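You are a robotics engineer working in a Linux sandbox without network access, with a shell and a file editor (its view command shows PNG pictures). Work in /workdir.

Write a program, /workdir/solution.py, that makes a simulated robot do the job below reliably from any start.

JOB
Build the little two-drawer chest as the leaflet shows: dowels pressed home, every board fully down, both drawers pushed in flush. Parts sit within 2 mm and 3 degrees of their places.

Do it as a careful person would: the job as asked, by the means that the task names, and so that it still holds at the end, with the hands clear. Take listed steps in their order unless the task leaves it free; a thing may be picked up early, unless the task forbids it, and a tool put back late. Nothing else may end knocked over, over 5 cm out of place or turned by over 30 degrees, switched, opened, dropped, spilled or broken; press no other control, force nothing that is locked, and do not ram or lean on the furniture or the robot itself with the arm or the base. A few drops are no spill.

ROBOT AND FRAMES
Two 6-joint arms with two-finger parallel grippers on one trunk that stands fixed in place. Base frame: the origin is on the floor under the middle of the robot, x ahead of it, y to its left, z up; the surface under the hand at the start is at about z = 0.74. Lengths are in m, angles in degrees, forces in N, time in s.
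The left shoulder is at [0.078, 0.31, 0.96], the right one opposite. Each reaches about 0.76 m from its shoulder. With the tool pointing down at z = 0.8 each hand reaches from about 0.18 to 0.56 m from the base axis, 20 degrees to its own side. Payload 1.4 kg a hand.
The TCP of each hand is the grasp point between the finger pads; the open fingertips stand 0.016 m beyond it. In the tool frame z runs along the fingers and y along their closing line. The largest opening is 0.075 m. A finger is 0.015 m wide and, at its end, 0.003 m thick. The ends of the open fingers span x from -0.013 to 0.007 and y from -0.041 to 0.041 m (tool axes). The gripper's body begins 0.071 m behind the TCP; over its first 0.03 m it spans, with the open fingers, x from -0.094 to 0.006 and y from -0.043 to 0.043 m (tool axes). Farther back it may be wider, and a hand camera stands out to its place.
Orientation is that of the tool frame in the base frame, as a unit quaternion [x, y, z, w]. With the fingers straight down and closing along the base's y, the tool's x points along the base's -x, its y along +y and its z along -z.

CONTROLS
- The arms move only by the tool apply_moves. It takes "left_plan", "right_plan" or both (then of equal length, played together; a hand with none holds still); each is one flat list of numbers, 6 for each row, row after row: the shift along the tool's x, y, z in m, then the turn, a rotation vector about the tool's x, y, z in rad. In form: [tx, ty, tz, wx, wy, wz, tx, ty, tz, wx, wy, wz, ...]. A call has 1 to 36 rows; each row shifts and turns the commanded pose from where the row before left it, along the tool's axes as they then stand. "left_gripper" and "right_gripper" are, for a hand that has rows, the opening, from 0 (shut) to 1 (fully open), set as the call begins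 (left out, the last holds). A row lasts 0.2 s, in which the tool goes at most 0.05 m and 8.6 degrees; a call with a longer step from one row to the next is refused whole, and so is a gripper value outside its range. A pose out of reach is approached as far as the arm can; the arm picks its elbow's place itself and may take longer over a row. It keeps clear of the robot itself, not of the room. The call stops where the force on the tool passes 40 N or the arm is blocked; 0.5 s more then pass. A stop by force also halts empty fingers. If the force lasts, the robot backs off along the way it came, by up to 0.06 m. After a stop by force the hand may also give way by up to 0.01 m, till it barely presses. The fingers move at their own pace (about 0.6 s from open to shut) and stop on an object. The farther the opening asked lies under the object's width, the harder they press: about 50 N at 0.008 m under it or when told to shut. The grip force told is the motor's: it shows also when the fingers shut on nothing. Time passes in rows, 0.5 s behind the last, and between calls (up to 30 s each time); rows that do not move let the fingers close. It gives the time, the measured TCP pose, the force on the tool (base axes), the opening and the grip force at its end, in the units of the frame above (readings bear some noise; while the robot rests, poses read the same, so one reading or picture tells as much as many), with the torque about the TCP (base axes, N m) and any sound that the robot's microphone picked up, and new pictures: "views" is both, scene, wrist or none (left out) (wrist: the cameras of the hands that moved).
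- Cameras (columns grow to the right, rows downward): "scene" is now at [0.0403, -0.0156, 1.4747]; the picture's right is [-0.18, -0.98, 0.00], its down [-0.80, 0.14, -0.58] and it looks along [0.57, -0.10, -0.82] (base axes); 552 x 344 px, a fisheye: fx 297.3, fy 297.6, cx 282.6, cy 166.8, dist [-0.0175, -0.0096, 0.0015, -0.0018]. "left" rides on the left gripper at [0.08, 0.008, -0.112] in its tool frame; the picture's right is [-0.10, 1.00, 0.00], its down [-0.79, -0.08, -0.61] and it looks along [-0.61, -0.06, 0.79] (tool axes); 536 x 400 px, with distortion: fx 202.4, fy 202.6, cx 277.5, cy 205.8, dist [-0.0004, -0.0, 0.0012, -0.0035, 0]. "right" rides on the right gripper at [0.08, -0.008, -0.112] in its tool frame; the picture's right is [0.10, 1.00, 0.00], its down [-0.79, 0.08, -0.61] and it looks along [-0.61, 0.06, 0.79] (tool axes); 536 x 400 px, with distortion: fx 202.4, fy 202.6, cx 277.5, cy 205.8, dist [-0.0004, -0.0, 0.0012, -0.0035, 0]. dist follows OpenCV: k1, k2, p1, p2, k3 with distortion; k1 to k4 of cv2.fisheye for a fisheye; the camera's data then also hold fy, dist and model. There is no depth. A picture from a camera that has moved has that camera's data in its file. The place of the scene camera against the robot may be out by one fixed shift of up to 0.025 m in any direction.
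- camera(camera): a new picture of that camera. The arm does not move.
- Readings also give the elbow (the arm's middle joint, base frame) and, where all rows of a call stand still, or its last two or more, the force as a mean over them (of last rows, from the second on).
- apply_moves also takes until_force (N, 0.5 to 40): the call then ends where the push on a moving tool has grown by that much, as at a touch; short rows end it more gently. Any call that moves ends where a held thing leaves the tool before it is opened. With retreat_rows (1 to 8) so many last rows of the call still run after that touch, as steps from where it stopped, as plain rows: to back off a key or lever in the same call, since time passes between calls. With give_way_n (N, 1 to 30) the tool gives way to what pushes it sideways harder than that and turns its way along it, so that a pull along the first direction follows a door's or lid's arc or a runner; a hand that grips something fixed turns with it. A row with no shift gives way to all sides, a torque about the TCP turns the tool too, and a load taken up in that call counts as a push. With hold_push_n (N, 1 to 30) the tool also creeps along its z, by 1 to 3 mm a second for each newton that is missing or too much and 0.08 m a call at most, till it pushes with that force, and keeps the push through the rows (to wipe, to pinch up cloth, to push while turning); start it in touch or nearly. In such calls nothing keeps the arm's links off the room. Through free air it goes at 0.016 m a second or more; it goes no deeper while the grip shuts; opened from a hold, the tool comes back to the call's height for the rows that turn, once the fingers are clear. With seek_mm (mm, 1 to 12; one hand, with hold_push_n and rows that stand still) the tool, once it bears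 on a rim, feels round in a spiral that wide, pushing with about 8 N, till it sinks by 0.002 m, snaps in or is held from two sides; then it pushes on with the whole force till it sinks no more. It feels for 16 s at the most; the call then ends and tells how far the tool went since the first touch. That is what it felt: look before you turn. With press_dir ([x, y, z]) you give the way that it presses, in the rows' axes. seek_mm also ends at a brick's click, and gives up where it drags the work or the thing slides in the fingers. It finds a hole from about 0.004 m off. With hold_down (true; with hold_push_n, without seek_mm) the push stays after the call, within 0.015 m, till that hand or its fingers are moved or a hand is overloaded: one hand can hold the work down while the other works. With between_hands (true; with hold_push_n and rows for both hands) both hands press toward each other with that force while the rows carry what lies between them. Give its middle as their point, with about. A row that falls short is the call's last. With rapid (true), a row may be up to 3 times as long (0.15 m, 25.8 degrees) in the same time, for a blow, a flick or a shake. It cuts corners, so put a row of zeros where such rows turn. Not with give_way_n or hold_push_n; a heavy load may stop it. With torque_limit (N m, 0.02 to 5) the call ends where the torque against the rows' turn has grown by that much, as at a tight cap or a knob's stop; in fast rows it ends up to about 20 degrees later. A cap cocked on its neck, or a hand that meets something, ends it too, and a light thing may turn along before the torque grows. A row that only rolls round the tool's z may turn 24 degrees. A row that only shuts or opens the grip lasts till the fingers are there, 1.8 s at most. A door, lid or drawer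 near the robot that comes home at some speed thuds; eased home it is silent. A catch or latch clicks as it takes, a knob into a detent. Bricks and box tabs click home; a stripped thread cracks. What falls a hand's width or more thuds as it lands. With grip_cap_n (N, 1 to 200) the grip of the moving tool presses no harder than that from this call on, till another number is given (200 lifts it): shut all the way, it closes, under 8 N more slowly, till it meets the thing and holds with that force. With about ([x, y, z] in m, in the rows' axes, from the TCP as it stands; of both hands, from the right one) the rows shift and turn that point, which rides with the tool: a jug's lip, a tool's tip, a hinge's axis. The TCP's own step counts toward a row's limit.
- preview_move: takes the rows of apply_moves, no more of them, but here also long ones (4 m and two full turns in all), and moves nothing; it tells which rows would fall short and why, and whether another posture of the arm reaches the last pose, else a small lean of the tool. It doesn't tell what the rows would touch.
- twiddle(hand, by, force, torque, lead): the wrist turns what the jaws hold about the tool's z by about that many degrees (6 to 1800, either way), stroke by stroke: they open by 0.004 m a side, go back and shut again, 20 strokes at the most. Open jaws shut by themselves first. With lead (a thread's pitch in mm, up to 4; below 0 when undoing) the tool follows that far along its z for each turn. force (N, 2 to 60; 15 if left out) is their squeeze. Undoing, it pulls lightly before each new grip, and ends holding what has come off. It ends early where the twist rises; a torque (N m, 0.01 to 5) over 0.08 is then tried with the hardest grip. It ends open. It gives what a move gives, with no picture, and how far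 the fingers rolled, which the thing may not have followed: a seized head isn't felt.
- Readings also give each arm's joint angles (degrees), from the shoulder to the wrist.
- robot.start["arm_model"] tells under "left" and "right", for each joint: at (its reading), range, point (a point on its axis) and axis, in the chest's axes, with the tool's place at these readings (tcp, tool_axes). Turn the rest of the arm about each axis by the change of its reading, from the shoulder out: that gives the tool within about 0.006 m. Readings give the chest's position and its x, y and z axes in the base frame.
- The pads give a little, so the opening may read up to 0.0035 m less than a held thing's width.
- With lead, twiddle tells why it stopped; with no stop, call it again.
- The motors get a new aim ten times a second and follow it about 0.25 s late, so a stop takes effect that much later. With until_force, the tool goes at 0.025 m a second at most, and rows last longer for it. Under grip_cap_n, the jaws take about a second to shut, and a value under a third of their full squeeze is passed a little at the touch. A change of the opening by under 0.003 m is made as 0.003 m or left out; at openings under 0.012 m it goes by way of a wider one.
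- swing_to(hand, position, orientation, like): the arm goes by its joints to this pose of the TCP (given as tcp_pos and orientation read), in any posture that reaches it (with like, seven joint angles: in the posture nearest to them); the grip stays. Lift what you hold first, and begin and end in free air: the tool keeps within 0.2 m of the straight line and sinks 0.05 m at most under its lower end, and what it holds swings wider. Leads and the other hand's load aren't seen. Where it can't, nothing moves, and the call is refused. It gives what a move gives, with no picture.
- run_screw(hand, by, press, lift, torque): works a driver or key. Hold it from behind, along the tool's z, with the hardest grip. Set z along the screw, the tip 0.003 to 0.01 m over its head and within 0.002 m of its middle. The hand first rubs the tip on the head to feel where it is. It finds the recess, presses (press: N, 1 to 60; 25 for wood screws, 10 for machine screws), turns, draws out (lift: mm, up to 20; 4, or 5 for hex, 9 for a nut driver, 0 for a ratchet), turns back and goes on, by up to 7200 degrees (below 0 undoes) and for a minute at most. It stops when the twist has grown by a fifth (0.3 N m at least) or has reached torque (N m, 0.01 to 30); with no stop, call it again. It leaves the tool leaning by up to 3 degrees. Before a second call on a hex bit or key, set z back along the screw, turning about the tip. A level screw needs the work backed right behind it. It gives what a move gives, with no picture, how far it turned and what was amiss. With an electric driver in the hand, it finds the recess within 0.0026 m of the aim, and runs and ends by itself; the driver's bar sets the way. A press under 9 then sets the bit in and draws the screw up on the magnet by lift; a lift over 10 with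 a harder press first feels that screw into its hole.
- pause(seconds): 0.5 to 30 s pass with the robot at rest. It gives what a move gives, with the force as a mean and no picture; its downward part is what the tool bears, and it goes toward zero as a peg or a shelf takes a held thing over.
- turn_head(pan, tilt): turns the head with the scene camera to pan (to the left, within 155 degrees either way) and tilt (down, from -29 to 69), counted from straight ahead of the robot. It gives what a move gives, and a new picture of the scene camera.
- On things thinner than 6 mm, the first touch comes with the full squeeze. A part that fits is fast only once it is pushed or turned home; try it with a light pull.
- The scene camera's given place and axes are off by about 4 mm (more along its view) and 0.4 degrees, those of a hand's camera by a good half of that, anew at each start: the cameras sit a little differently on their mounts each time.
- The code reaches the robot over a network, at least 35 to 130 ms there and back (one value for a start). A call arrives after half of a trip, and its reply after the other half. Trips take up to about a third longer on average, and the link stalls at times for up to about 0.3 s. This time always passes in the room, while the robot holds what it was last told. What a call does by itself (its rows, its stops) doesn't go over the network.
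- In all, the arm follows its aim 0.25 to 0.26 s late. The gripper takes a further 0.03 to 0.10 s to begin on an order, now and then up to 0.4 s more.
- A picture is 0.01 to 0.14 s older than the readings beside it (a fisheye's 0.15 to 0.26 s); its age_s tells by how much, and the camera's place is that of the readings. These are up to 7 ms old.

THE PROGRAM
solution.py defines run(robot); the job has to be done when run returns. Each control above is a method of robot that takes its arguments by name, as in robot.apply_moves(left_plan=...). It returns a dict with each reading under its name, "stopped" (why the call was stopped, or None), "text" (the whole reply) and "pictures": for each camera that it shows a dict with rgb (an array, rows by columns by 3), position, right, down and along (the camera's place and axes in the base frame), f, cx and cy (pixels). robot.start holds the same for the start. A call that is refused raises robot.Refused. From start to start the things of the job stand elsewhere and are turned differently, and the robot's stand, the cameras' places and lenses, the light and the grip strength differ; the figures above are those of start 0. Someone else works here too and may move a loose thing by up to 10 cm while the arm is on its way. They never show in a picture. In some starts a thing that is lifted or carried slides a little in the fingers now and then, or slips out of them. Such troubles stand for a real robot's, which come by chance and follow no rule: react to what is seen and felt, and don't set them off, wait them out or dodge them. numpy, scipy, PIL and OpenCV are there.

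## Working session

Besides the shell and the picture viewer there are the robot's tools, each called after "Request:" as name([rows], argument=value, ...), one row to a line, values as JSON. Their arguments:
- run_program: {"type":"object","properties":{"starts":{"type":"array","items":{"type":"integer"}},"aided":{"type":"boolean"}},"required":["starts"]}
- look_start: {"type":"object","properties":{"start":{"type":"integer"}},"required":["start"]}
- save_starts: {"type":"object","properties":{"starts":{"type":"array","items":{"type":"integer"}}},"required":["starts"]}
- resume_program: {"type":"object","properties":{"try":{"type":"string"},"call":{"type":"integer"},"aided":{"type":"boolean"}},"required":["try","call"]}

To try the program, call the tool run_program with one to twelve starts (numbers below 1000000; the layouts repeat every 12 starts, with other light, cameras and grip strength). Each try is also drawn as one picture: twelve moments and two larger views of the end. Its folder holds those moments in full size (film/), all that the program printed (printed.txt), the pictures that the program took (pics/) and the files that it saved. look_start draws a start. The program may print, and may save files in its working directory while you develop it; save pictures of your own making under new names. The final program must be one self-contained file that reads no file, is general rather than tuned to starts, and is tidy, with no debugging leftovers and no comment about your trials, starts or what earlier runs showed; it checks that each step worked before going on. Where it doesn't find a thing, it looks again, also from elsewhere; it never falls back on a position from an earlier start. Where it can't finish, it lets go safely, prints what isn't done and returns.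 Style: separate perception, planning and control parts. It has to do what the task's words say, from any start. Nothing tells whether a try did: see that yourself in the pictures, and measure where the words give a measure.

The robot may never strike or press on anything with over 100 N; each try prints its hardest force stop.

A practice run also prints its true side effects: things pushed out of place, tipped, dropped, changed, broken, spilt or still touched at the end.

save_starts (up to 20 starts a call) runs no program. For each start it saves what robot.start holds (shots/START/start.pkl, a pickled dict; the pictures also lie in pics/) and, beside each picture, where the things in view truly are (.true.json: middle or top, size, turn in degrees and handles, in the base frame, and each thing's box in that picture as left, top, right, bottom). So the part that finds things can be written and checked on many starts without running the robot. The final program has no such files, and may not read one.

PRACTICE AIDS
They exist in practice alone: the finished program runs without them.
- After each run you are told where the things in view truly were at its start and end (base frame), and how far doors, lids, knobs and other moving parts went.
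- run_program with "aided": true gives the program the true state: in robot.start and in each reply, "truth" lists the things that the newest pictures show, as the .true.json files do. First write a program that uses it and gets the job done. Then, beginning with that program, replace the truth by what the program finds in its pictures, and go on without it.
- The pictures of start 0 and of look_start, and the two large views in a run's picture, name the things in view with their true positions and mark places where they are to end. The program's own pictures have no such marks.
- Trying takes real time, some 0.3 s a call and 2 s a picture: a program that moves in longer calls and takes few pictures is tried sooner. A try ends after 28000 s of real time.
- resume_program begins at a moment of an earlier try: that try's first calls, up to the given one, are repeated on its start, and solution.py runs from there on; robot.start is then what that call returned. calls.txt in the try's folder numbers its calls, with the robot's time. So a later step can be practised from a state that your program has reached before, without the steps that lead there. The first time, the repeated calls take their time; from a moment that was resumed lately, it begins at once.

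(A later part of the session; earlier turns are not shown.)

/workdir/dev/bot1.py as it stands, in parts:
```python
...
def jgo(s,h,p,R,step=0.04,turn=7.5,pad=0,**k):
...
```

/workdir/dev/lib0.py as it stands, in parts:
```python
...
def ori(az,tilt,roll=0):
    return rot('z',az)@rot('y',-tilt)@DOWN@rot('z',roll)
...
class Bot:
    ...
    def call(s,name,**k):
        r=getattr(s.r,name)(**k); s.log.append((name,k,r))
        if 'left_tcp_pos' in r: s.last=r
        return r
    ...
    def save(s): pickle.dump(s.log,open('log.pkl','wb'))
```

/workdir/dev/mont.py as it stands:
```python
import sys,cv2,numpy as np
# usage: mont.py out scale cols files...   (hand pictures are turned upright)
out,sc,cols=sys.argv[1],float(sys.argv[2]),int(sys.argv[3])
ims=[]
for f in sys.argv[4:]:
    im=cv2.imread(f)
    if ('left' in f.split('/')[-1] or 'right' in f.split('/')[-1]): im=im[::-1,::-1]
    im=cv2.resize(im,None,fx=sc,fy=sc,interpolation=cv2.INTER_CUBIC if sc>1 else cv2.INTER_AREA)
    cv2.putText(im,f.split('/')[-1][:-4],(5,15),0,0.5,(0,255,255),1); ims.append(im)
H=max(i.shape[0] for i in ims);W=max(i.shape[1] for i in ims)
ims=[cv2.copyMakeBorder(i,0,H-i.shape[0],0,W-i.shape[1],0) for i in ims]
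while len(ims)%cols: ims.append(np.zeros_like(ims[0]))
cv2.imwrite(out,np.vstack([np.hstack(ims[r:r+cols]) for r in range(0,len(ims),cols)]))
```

Request:
run_program(starts=[1,3,15], aided=true)

```text
start 1: the program ran to its end; ended at 126 s after 47 calls; force stops 0; side effects: none; picture: runs/009_start1/film.png
truly, at the start (base frame, m): chest plinth middle [0.585, 0.1, 0.757], turned -90.0 degrees; chest side middle [0.5, 0.379, 0.791], turned -90.0 degrees; chest partition middle [0.494, 0.285, 0.791], turned -90.0 degrees; chest side middle [0.5, 0.332, 0.791], turned -90.0 degrees; hardboard back middle [0.5, 0.422, 0.786], turned 0.0 degrees; chest top middle [0.4, 0.1, 0.794], turned -90.0 degrees; trinket drawer middle [0.415, -0.18, 0.785], turned -90.0 degrees; trinket drawer middle [0.56, -0.184, 0.785], turned 174.0 degrees; fluted dowel middle [0.445, -0.107, 0.753], turned 38.0 degrees; fluted dowel middle [0.377, -0.053, 0.753], turned 71.0 degrees; fluted dowel middle [0.385, -0.107, 0.753], turned -83.0 degrees; blue work board middle [0.5, 0.1, 0.757], turned -90.0 degrees; folded teal t-shirt middle [0.51, -0.433, 0.771], turned -89.0 degrees; folded teal t-shirt middle [0.518, -0.428, 0.75], turned -91.0 degrees
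truly, at the end (base frame, m): chest plinth middle [0.585, 0.1, 0.757], turned -90.0 degrees; chest side middle [0.5, 0.379, 0.791], turned -90.0 degrees; chest partition middle [0.494, 0.285, 0.791], turned -90.0 degrees; chest side middle [0.5, 0.332, 0.791], turned -90.0 degrees; hardboard back middle [0.5, 0.422, 0.786], turned 0.0 degrees; chest top middle [0.4, 0.1, 0.794], turned -90.0 degrees; trinket drawer middle [0.415, -0.18, 0.785], turned -90.0 degrees; trinket drawer middle [0.56, -0.184, 0.785], turned 174.0 degrees; fluted dowel middle [0.445, -0.107, 0.753], turned 38.0 degrees; fluted dowel middle [0.377, -0.053, 0.753], turned 71.0 degrees; fluted dowel middle [0.698, 0.02, 0.744], turned 135.0 degrees; fluted dowel middle [0.385, -0.107, 0.753], turned -83.0 degrees; fluted dowel middle [0.501, 0.065, 0.753], turned 82.0 degrees; folded teal t-shirt middle [0.51, -0.433, 0.771], turned -89.0 degrees; folded teal t-shirt middle [0.518, -0.428, 0.75], turned -91.0 degrees; purple t-shirt middle [0.529, 0.607, 0.773], its own corners (two of the hem, then the upper outer ends) [[0.551, 0.551, 0.741], [0.504, 0.601, 0.741], [0.54, 0.713, 0.744], [0.565, 0.635, 0.741]], the middle of its top edge [0.559, 0.62, 0.802], 18% lying open
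.4  1.   0.5] F [-0.8, 1.0, 0.9] w 0.0  
28 l t 79.8 cmd [0.6272 0.1912 0.8629] err [-3.4  1.9  1. ] dq [ 0.  -0.5  0.5  0.5 -0.6 -0.7] F [-5.7, 0.8, -0.4] w 0.0  
29 l t 81.8 cmd [0.4599 0.1584 0.9732] err [ 2.9  1.6 -3.7] dq [ 0.1  0.3  0.2 -0.7 -0.6  0.6] F [1.6, 0.5, -0.6] w 0.0  
30 l t 83.7 cmd [0.4234 0.2238 0.9517] err [-2.4 -1.9 -2. ] dq [-0.1  0.4 -0.2  0.6  0.4 -0.7] F [3.2, -0.1, 0.7] w 0.0  
31 l t 87.5 cmd [0.4946 0.1878 0.9365] err [ 0.7 -1.9  0.3] dq [ 0.  -0.4  0.4 -0.7  0.9  1. ] F [-5.6, 3.2, -1.9] w 0.0  
32 l t 90.1 cmd [0.596  0.117  0.8647] err [-2.9  0.5  0.7] dq [-0.2 -0.7  0.8  0.1 -0.5 -0.6] F [-0.9, -0.6, 1.1] w 0.0  
33 l t 92.3 cmd [0.6344 0.3107 0.8606] err [-3.6  1.6 -4.5] dq [ 0.   0.3  0.1  0.7 -0.6 -0.4] F [5.5, 1.0, -0.7] w 0.0  
34 l t 94.5 cmd [0.5711 0.2341 0.9223] err [ 2.6 -3.9 -3.1] dq [-0.2  0.2  0.3 -1.2  1.   0.8] F [4.5, -1.0, -1.1] w 0.0  
35 l t 97.5 cmd [ 0.4499 -0.1366  0.9716] err [1.6 0.5 2.4] dq [-0.1 -0.3  0.2 -0.5 -0.5  1. ] F [-4.3, 4.0, -1.1] w 0.0  
36 l t 99.8 cmd [0.5099 0.0842 0.9129] err [ 1.1 -3.2 -3.7] dq [ 0.   0.2  0.5 -1.1  0.7 -0.4] F [-0.2, 0.2, -1.3] w 0.0  
37 l t 101.2 cmd [0.4801 0.1543 0.9654] err [-2.8  1.7 -4.1] dq [-0.1  0.1  0.5  0.3 -0.7 -0.9] F [3.6, -1.7, 1.1] w 0.0  
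38 l t 103.8 cmd [0.5727 0.1739 0.8787] err [-2.3  2.1 -1.6] dq [-0.  -0.4  0.3  0.6 -1.   0.9] F [-5.2, -1.2, 0.6] w 0.0  
39 l t 105.7 cmd [0.4619 0.2192 0.9715] err [-1.5 -1.6 -3.2] dq [ 0.2  0.6 -0.2  0.7  0.8 -0.6] F [3.5, -0.6, 0.4] w 0.0  
40 l t 107.9 cmd [0.4694 0.2802 0.9388] err [ 3.2 -3.3  0.3] dq [-0.1  0.1 -0.3 -0.5  0.5 -0.7] F [-6.3, 0.2, -1.9] w 0.0  
41 l t 109.7 cmd [0.4564 0.1521 0.8884] err [-4.7 -0.8 -3. ] dq [-0.1  0.3  0.   0.7  0.9  0.8] F [3.8, -0.7, 0.0] w 0.0  
42 l t 111.1 cmd [0.5001 0.149  0.9526] err [ 3.9  0.4 -0.3] dq [-0.1 -0.4  0.6 -1.3 -0.6 -0.6] F [-6.0, 0.9, -2.5] w 0.0  
43 l t 114.1 cmd [0.5117 0.3021 0.954 ] err [-2.7 -0.1 -3.7] dq [-0.1  0.2  0.3  0.2 -0.5 -0.9] F [0.3, -0.4, -1.2] w 0.0  
44 l t 115.5 cmd [0.5786 0.2138 0.9583] err [ 2.7 -4.1  1.2] dq [-0.2  0.  -0.1 -0.7  0.6  0.6] F [-6.2, 1.3, -2.3] w 0.0  
45 l t 118.5 cmd [0.4621 0.2971 0.9283] err [ 1.7  1.8 -2.4] dq [-0.1  0.3  0.  -0.5 -0.5  0.6] F [3.8, 1.2, -0.8] w 0.0  
46 l t 121.4 cmd [ 0.458  -0.048   0.9087] err [-0.3 -3.5  2.9] dq [-0.1  0.7 -2.   0.9  0.5  0.3] F [-5.7, 4.5, -1.1] w 0.0  
47 l t 125.8 cmd [0.3  0.5  0.97] err [-1.  -0.9 -1. ] dq [-0.2  0.4 -0.2  0.5 -0.7 -1.3] F [2.7, 2.1, 1.3] w 0.0

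start 3: the program ran to its end; ended at 123 s after 47 calls; force stops 0; side effects: none; picture: runs/009_start3/film.png
truly, at the start (base frame, m): chest plinth middle [0.6, 0.041, 0.757], turned -90.0 degrees; chest side middle [0.516, 0.32, 0.791], turned -90.0 degrees; chest partition middle [0.509, 0.226, 0.791], turned -90.0 degrees; chest side middle [0.516, 0.273, 0.791], turned -90.0 degrees; hardboard back middle [0.516, 0.363, 0.786], turned 0.0 degrees; chest top middle [0.415, 0.041, 0.794], turned -90.0 degrees; trinket drawer middle [0.447, -0.275, 0.785], turned -91.0 degrees; trinket drawer middle [0.601, -0.239, 0.785], turned -90.0 degrees; fluted dowel middle [0.508, -0.168, 0.753], turned -148.0 degrees; fluted dowel middle [0.691, -0.105, 0.753], turned 167.0 degrees; fluted dowel middle [0.457, -0.179, 0.753], turned -43.0 degrees; fluted dowel middle [0.396, -0.113, 0.753], turned 98.0 degrees; folded teal t-shirt middle [0.51, -0.483, 0.771], turned -89.0 degrees; folded teal t-shirt middle [0.519, -0.478, 0.75], turned -91.0 degrees; purple t-shirt middle [0.529, 0.558, 0.773], its own corners (two of the hem, then the upper outer ends) [[0.551, 0.501, 0.741], [0.504, 0.551, 0.741], [0.539, 0.663, 0.744], [0.565, 0.586, 0.741]], the middle of its top edge [0.559, 0.57, 0.802], 18% lying open
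truly, at the end (base frame, m): chest plinth middle [0.6, 0.041, 0.757], turned -90.0 degrees; chest side middle [0.516, 0.32, 0.791], turned -90.0 degrees; chest partition middle [0.509, 0.226, 0.791], turned -90.0 degrees; chest side middle [0.516, 0.273, 0.791], turned -90.0 degrees; hardboard back middle [0.516, 0.363, 0.786], turned 0.0 degrees; chest top middle [0.415, 0.041, 0.794], turned -90.0 degrees; trinket drawer middle [0.447, -0.275, 0.785], turned -91.0 degrees; trinket drawer middle [0.601, -0.239, 0.785], turned -90.0 degrees; fluted dowel middle [0.691, -0.105, 0.753], turned 167.0 degrees; fluted dowel middle [0.648, -0.139, 0.753], turned 43.0 degrees; fluted dowel middle [0.396, -0.113, 0.753], turned 98.0 degrees; folded teal t-shirt middle [0.51, -0.483, 0.771], turned -89.0 degrees; purple t-shirt middle [0.529, 0.558, 0.773], its own corners (two of the hem, then the upper outer ends) [[0.551, 0.501, 0.741], [0.504, 0.551, 0.741], [0.539, 0.663, 0.744], [0.565, 0.586, 0.741]], the middle of its top edge [0.559, 0.57, 0.802], 18% lying open; folded teal t-shirt middle [0.519, -0.478, 0.75], turned -91.0 degrees
1.  -1.1 -0.5 -1. ] F [-1.1, 0.2, -1.9] w 0.0  
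28 l t 72.7 cmd [0.4724 0.0313 0.9195] err [-4.8 -2.1 -1.9] dq [-0.4  0.1 -0.   0.8  0.7  0.7] F [4.3, -2.6, 0.4] w 0.0  
29 l t 76.1 cmd [0.442  0.1519 0.8733] err [ 2.  -1.6 -0.7] dq [-0.   0.4 -0.1 -0.6  0.1 -0.8] F [3.1, -1.4, -0.7] w 0.0  
30 l t 80.3 cmd [0.4513 0.1906 0.9606] err [-0.1  1.7 -3.3] dq [-0.   0.6 -0.2  0.6 -0.4  0.8] F [3.2, -0.3, 0.7] w 0.0  
31 l t 82.9 cmd [ 0.4552 -0.0313  0.8641] err [-1.  -4.5  0.8] dq [-0.2 -0.4  0.2 -0.8  1.2  0.9] F [-3.7, 5.4, -0.7] w 0.0  
32 l t 84.5 cmd [0.4731 0.1076 0.8735] err [-2.5 -0.5 -0.9] dq [-0.4  0.3 -0.3  0.9 -0.7 -1.1] F [3.1, -2.5, 0.2] w 0.0  
33 l t 86.2 cmd [0.4916 0.2405 0.9609] err [-2.7  0.7 -1.8] dq [-0.2 -0.   0.1  0.7 -1.1 -0.9] F [1.1, 0.1, -0.6] w 0.0  
34 l t 88.0 cmd [0.5014 0.1164 0.941 ] err [-3.2 -3.3  1.8] dq [-0.3 -0.8  0.8 -0.4  0.9  0.4] F [-4.5, 3.0, -0.8] w 0.0  
35 l t 90.4 cmd [0.6272 0.1322 0.8629] err [-1.5  2.3  2.1] dq [ 0.  -0.4 -0.1  0.7 -0.8 -0.8] F [-6.0, 1.1, 0.1] w 0.0  
36 l t 92.4 cmd [0.4599 0.0994 0.9732] err [ 5.8  1.2 -3.2] dq [ 0.2  0.7 -0.4 -0.6 -0.5  0.8] F [5.1, -1.4, 0.9] w 0.0  
37 l t 94.4 cmd [0.4234 0.1648 0.9517] err [-3.1 -2.3 -1.6] dq [-0.2  0.4 -0.3  0.7  0.4 -1.2] F [3.5, -0.6, 0.7] w 0.0  
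38 l t 98.2 cmd [0.4946 0.1288 0.9365] err [ 0.1 -2.3  2.9] dq [-0.1 -0.1 -0.5  0.1  0.6  0.7] F [-6.9, 2.4, -2.2] w 0.0  
39 l t 100.8 cmd [0.596  0.058  0.8647] err [-2.5  0.  -1.7] dq [-0.3 -0.2  0.5  0.2 -0.8 -0.9] F [1.0, -1.3, 0.2] w 0.0  
40 l t 102.8 cmd [0.6344 0.2517 0.8606] err [-2.8 -0.8 -2.6] dq [-0.2  0.2 -0.   0.6 -0.7 -1. ] F [6.4, -0.7, -0.6] w 0.0  
41 l t 104.9 cmd [0.5711 0.1751 0.9223] err [ 3.2 -3.  -3.5] dq [-0.   0.6 -0.4 -0.7  1.   0.8] F [2.8, -1.8, -1.2] w 0.0  
42 l t 106.9 cmd [0.5099 0.0252 0.9129] err [ 3.6 -1.6  3.8] dq [-0.1  0.9 -2.3  0.9 -0.4  0.8] F [-5.7, 4.8, -1.5] w 0.0  
43 l t 108.3 cmd [0.4801 0.0953 0.9654] err [-1.3  3.2 -4.5] dq [ 0.2  0.4  0.1  0.6 -0.3 -0.7] F [3.1, -2.2, 1.1] w 0.0  
44 l t 112.3 cmd [0.4515 0.1596 0.9607] err [ 1.7 -0.3  0.1] dq [-0.1  0.   0.1 -0.7 -0.4 -0.9] F [3.2, -2.0, 0.9] w 0.0  
45 l t 117.7 cmd [0.5727 0.1149 0.8787] err [-0.4  0.7  0.1] dq [-0.1 -0.1 -0.2  0.5 -0.5  0.7] F [-0.7, 0.3, 0.1] w 0.0  
46 l t 119.7 cmd [0.4619 0.1602 0.9715] err [-4.3 -0.1 -2.2] dq [ 0.2 -0.2  0.3  0.8  0.9 -0.4] F [3.5, -0.6, 0.6] w 0.0  
47 l t 122.7 cmd [0.3  0.5  0.97] err [1.5 5.1 0.3] dq [ 0.3  0.1 -0.1 -1.  -0.7 -1.2] F [-1.5, -2.2, -1.5] w 0.0

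start 15: the program ran to its end; ended at 126 s after 47 calls; force stops 0; side effects: none; picture: runs/009_start15/film.png
truly, at the start (base frame, m): chest plinth middle [0.6, 0.041, 0.757], turned -90.0 degrees; chest side middle [0.516, 0.32, 0.791], turned -90.0 degrees; chest partition middle [0.509, 0.226, 0.791], turned -90.0 degrees; chest side middle [0.516, 0.273, 0.791], turned -90.0 degrees; hardboard back middle [0.516, 0.363, 0.786], turned 0.0 degrees; chest top middle [0.415, 0.041, 0.794], turned -90.0 degrees; trinket drawer middle [0.447, -0.275, 0.785], turned -91.0 degrees; trinket drawer middle [0.601, -0.239, 0.785], turned -90.0 degrees; fluted dowel middle [0.508, -0.168, 0.753], turned -148.0 degrees; fluted dowel middle [0.691, -0.105, 0.753], turned 167.0 degrees; fluted dowel middle [0.457, -0.179, 0.753], turned -43.0 degrees; fluted dowel middle [0.396, -0.113, 0.753], turned 98.0 degrees; folded teal t-shirt middle [0.51, -0.483, 0.771], turned -89.0 degrees; folded teal t-shirt middle [0.519, -0.478, 0.75], turned -91.0 degrees; purple t-shirt middle [0.529, 0.558, 0.773], its own corners (two of the hem, then the upper outer ends) [[0.551, 0.501, 0.741], [0.504, 0.551, 0.741], [0.539, 0.663, 0.744], [0.565, 0.586, 0.741]], the middle of its top edge [0.559, 0.57, 0.802], 18% lying open
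truly, at the end (base frame, m): chest plinth middle [0.6, 0.041, 0.757], turned -90.0 degrees; chest side middle [0.516, 0.32, 0.791], turned -90.0 degrees; chest partition middle [0.509, 0.226, 0.791], turned -90.0 degrees; chest side middle [0.516, 0.273, 0.791], turned -90.0 degrees; hardboard back middle [0.516, 0.363, 0.786], turned 0.0 degrees; chest top middle [0.415, 0.041, 0.794], turned -90.0 degrees; trinket drawer middle [0.447, -0.275, 0.785], turned -91.0 degrees; trinket drawer middle [0.601, -0.239, 0.785], turned -90.0 degrees; fluted dowel middle [0.691, -0.105, 0.753], turned 167.0 degrees; fluted dowel middle [0.648, -0.139, 0.753], turned 43.0 degrees; fluted dowel middle [0.396, -0.113, 0.753], turned 98.0 degrees; folded teal t-shirt middle [0.51, -0.483, 0.771], turned -89.0 degrees; purple t-shirt middle [0.529, 0.558, 0.773], its own corners (two of the hem, then the upper outer ends) [[0.551, 0.501, 0.741], [0.504, 0.551, 0.741], [0.539, 0.663, 0.744], [0.565, 0.586, 0.741]], the middle of its top edge [0.559, 0.57, 0.802], 18% lying open; folded teal t-shirt middle [0.519, -0.478, 0.75], turned -91.0 degrees
.  -0.4 -0.7 -0.9] F [0.7, -0.3, -1.3] w 0.0  
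28 l t 74.6 cmd [0.4724 0.0313 0.9195] err [-2.4  0.4 -1.5] dq [ 0.   0.5 -0.8  1.5  0.7  0.9] F [4.5, -2.3, 0.3] w 0.0  
29 l t 78.1 cmd [0.442  0.1519 0.8733] err [ 1.2  0.  -0.3] dq [ 0.1  0.2  0.1 -0.5 -0.  -0.7] F [2.7, -2.0, -0.4] w 0.0  
30 l t 82.4 cmd [0.4513 0.1906 0.9606] err [-0.5  1.8 -3.1] dq [ 0.1  0.4 -0.2  0.7 -0.5  0.9] F [3.4, 0.1, 0.4] w 0.0  
31 l t 85.0 cmd [ 0.4552 -0.0313  0.8641] err [-0.7 -3.3 -1.1] dq [-0.1 -0.4  0.7 -1.1  1.1  0.6] F [-3.8, 4.8, -0.1] w 0.0  
32 l t 86.7 cmd [0.4731 0.1076 0.8735] err [-2.7  2.5 -3.1] dq [-0.1  0.1  0.6  0.2 -0.9 -1. ] F [1.7, -0.7, -0.7] w 0.0  
33 l t 88.5 cmd [0.4916 0.2405 0.9609] err [ 0.3  2.2 -3.5] dq [-0.   0.4 -0.   0.1 -1.1 -0.8] F [3.9, -0.2, 0.6] w 0.0  
34 l t 90.3 cmd [0.5014 0.1164 0.941 ] err [ 0.3 -2.6  0.1] dq [ 0.  -0.3  0.4 -0.8  1.   0.4] F [-3.6, 3.0, 0.1] w 0.0  
35 l t 92.8 cmd [0.6272 0.1322 0.8629] err [-2.   1.7  2.3] dq [-0.1 -0.2 -0.5  1.2 -0.8 -0.8] F [-6.1, 1.8, -0.2] w 0.0  
36 l t 94.9 cmd [0.4599 0.0994 0.9732] err [ 4.7  1.2 -3.7] dq [ 0.2  0.5 -0.1 -0.7 -0.7  0.5] F [3.3, -0.3, -0.4] w 0.0  
37 l t 96.9 cmd [0.4234 0.1648 0.9517] err [-2.9 -0.7 -1.4] dq [ 0.1  0.3 -0.1  0.6  0.7 -0.7] F [4.2, -1.9, 0.2] w 0.0  
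38 l t 101.0 cmd [0.4946 0.1288 0.9365] err [ 1.2 -0.3  1.6] dq [ 0.  -0.4  0.4 -0.7  0.3  0.8] F [-5.1, 3.2, -1.5] w 0.0  
39 l t 103.6 cmd [0.596  0.058  0.8647] err [-1.3  0.4  0.6] dq [-0.2 -0.2  0.1  0.3 -0.8 -1. ] F [-6.3, 2.3, 0.1] w 0.0  
40 l t 105.7 cmd [0.6344 0.2517 0.8606] err [-1.8  3.7 -5.8] dq [ 0.3  0.8 -0.3  0.6 -0.6 -0.6] F [6.7, 0.6, -0.8] w 0.0  
41 l t 107.9 cmd [0.5711 0.1751 0.9223] err [ 1.2 -2.1 -3.7] dq [-0.   0.2  0.4 -0.7  0.8  0.7] F [0.1, 0.4, -1.0] w 0.0  
42 l t 110.0 cmd [0.5099 0.0252 0.9129] err [5.2 0.9 2.8] dq [ 0.1  0.6 -1.4  0.1 -0.6  1. ] F [-0.2, 0.0, 0.0] w 0.0  
43 l t 111.4 cmd [0.4801 0.0953 0.9654] err [-2.7  1.2 -3.2] dq [-0.3  0.4 -0.1  1.  -0.8 -1.2] F [3.6, -2.3, 1.7] w 0.0  
44 l t 115.5 cmd [0.4515 0.1596 0.9607] err [ 2.4 -0.3 -1.1] dq [-0.1  0.5 -0.4 -0.4 -0.5 -1.1] F [2.2, -2.0, -0.9] w 0.0  
45 l t 121.0 cmd [0.5727 0.1149 0.8787] err [-0.4  1.7  0. ] dq [-0.1  0.  -0.7  1.3 -0.8  0.8] F [-1.9, -0.3, 0.7] w 0.0  
46 l t 123.1 cmd [0.4619 0.1602 0.9715] err [-2.3 -1.2 -2.2] dq [ 0.1  0.1  0.2  0.2  0.6 -0.8] F [2.1, -0.6, 0.0] w 0.0  
47 l t 126.1 cmd [0.3  0.5  0.97] err [ 1.7  4.7 -2.2] dq [ 0.4  0.4  0.1 -1.2 -0.5 -1.4] F [-0.1, -1.1, -1.7] w 0.0
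```

```bash
cd /workdir; ls runs; grep -l "out of reach" runs/*/printed.txt; R=$(ls -d runs/*start1 | tail -1);  python3 dev/mont.py tmp/a.png 0.75 4 $(ls $R/pics/*.png | sed -n '4,100p' | awk 'NR%3==0' | head -16)
```

```text
002_start3
003_start0
004_start0
005_start0
006_start0
007_start0
008_start0
009_start1
009_start15
009_start3
runs/007_start0/printed.txt
```

View /workdir/tmp/a.png

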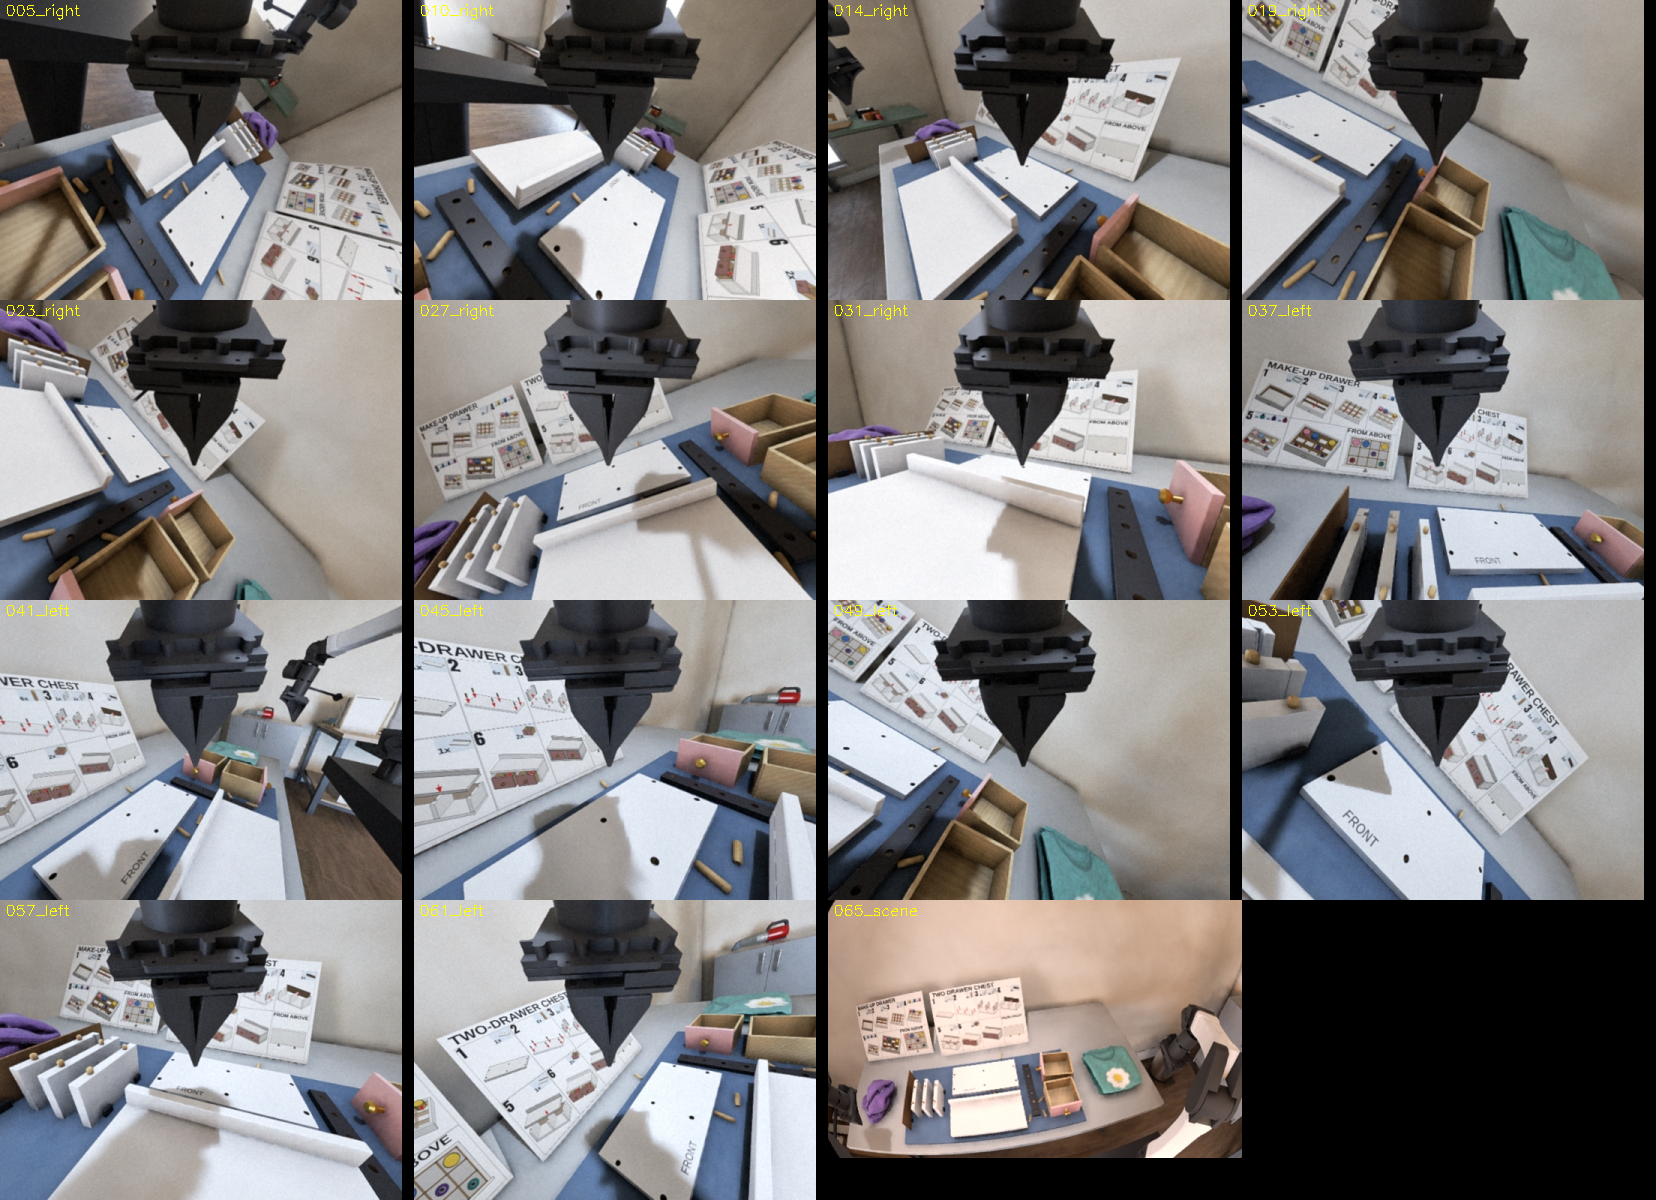

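```bash
cd /workdir
cd dev; cat > e7.py <<'EOF'
def run(robot):
    b=Bot(robot); b.rep=lambda h,r:None
    tr={t['name']:t for t in robot.start['truth']}
    P=np.array(tr['chest plinth']['centre']); y=P[1]; x=P[0]-0.085
    try:
        b.jgo('left',[0.28,0.53,0.97],ori(20,15),left_gripper=0)
        b.jgo('right',[0.28,-0.53,0.97],ori(-20,15),right_gripper=0)
        b.call('turn_head',pan=float(np.degrees(np.arctan2(y-0.05,0.5))),tilt=55)
        h='right'
        b.jgo(h,[x-0.02,y-0.2,0.93],ori(10,10),views='wrist',pad=1)
        b.jgo(h,[x+0.10,y-0.17,0.92],ori(10,25),views='wrist',pad=1)
        b.jgo(h,[x+0.2,y-0.15,0.92],ori(15,40),views='wrist',pad=1)
        b.jgo(h,[x+0.0,y-0.10,0.90],ori(20,10,-60),views='wrist',pad=1)
        b.jgo(h,[x-0.1,y-0.13,0.87],ori(70,30,0),views='wrist',pad=1)
        b.jgo(h,[x+0.10,y-0.25,0.92],ori(10,25,60),views='wrist',pad=1)
    finally: b.save()
EOF
cat lib0.py kin.py bot1.py e7.py > ../solution.py
```

```text
(no output)
```

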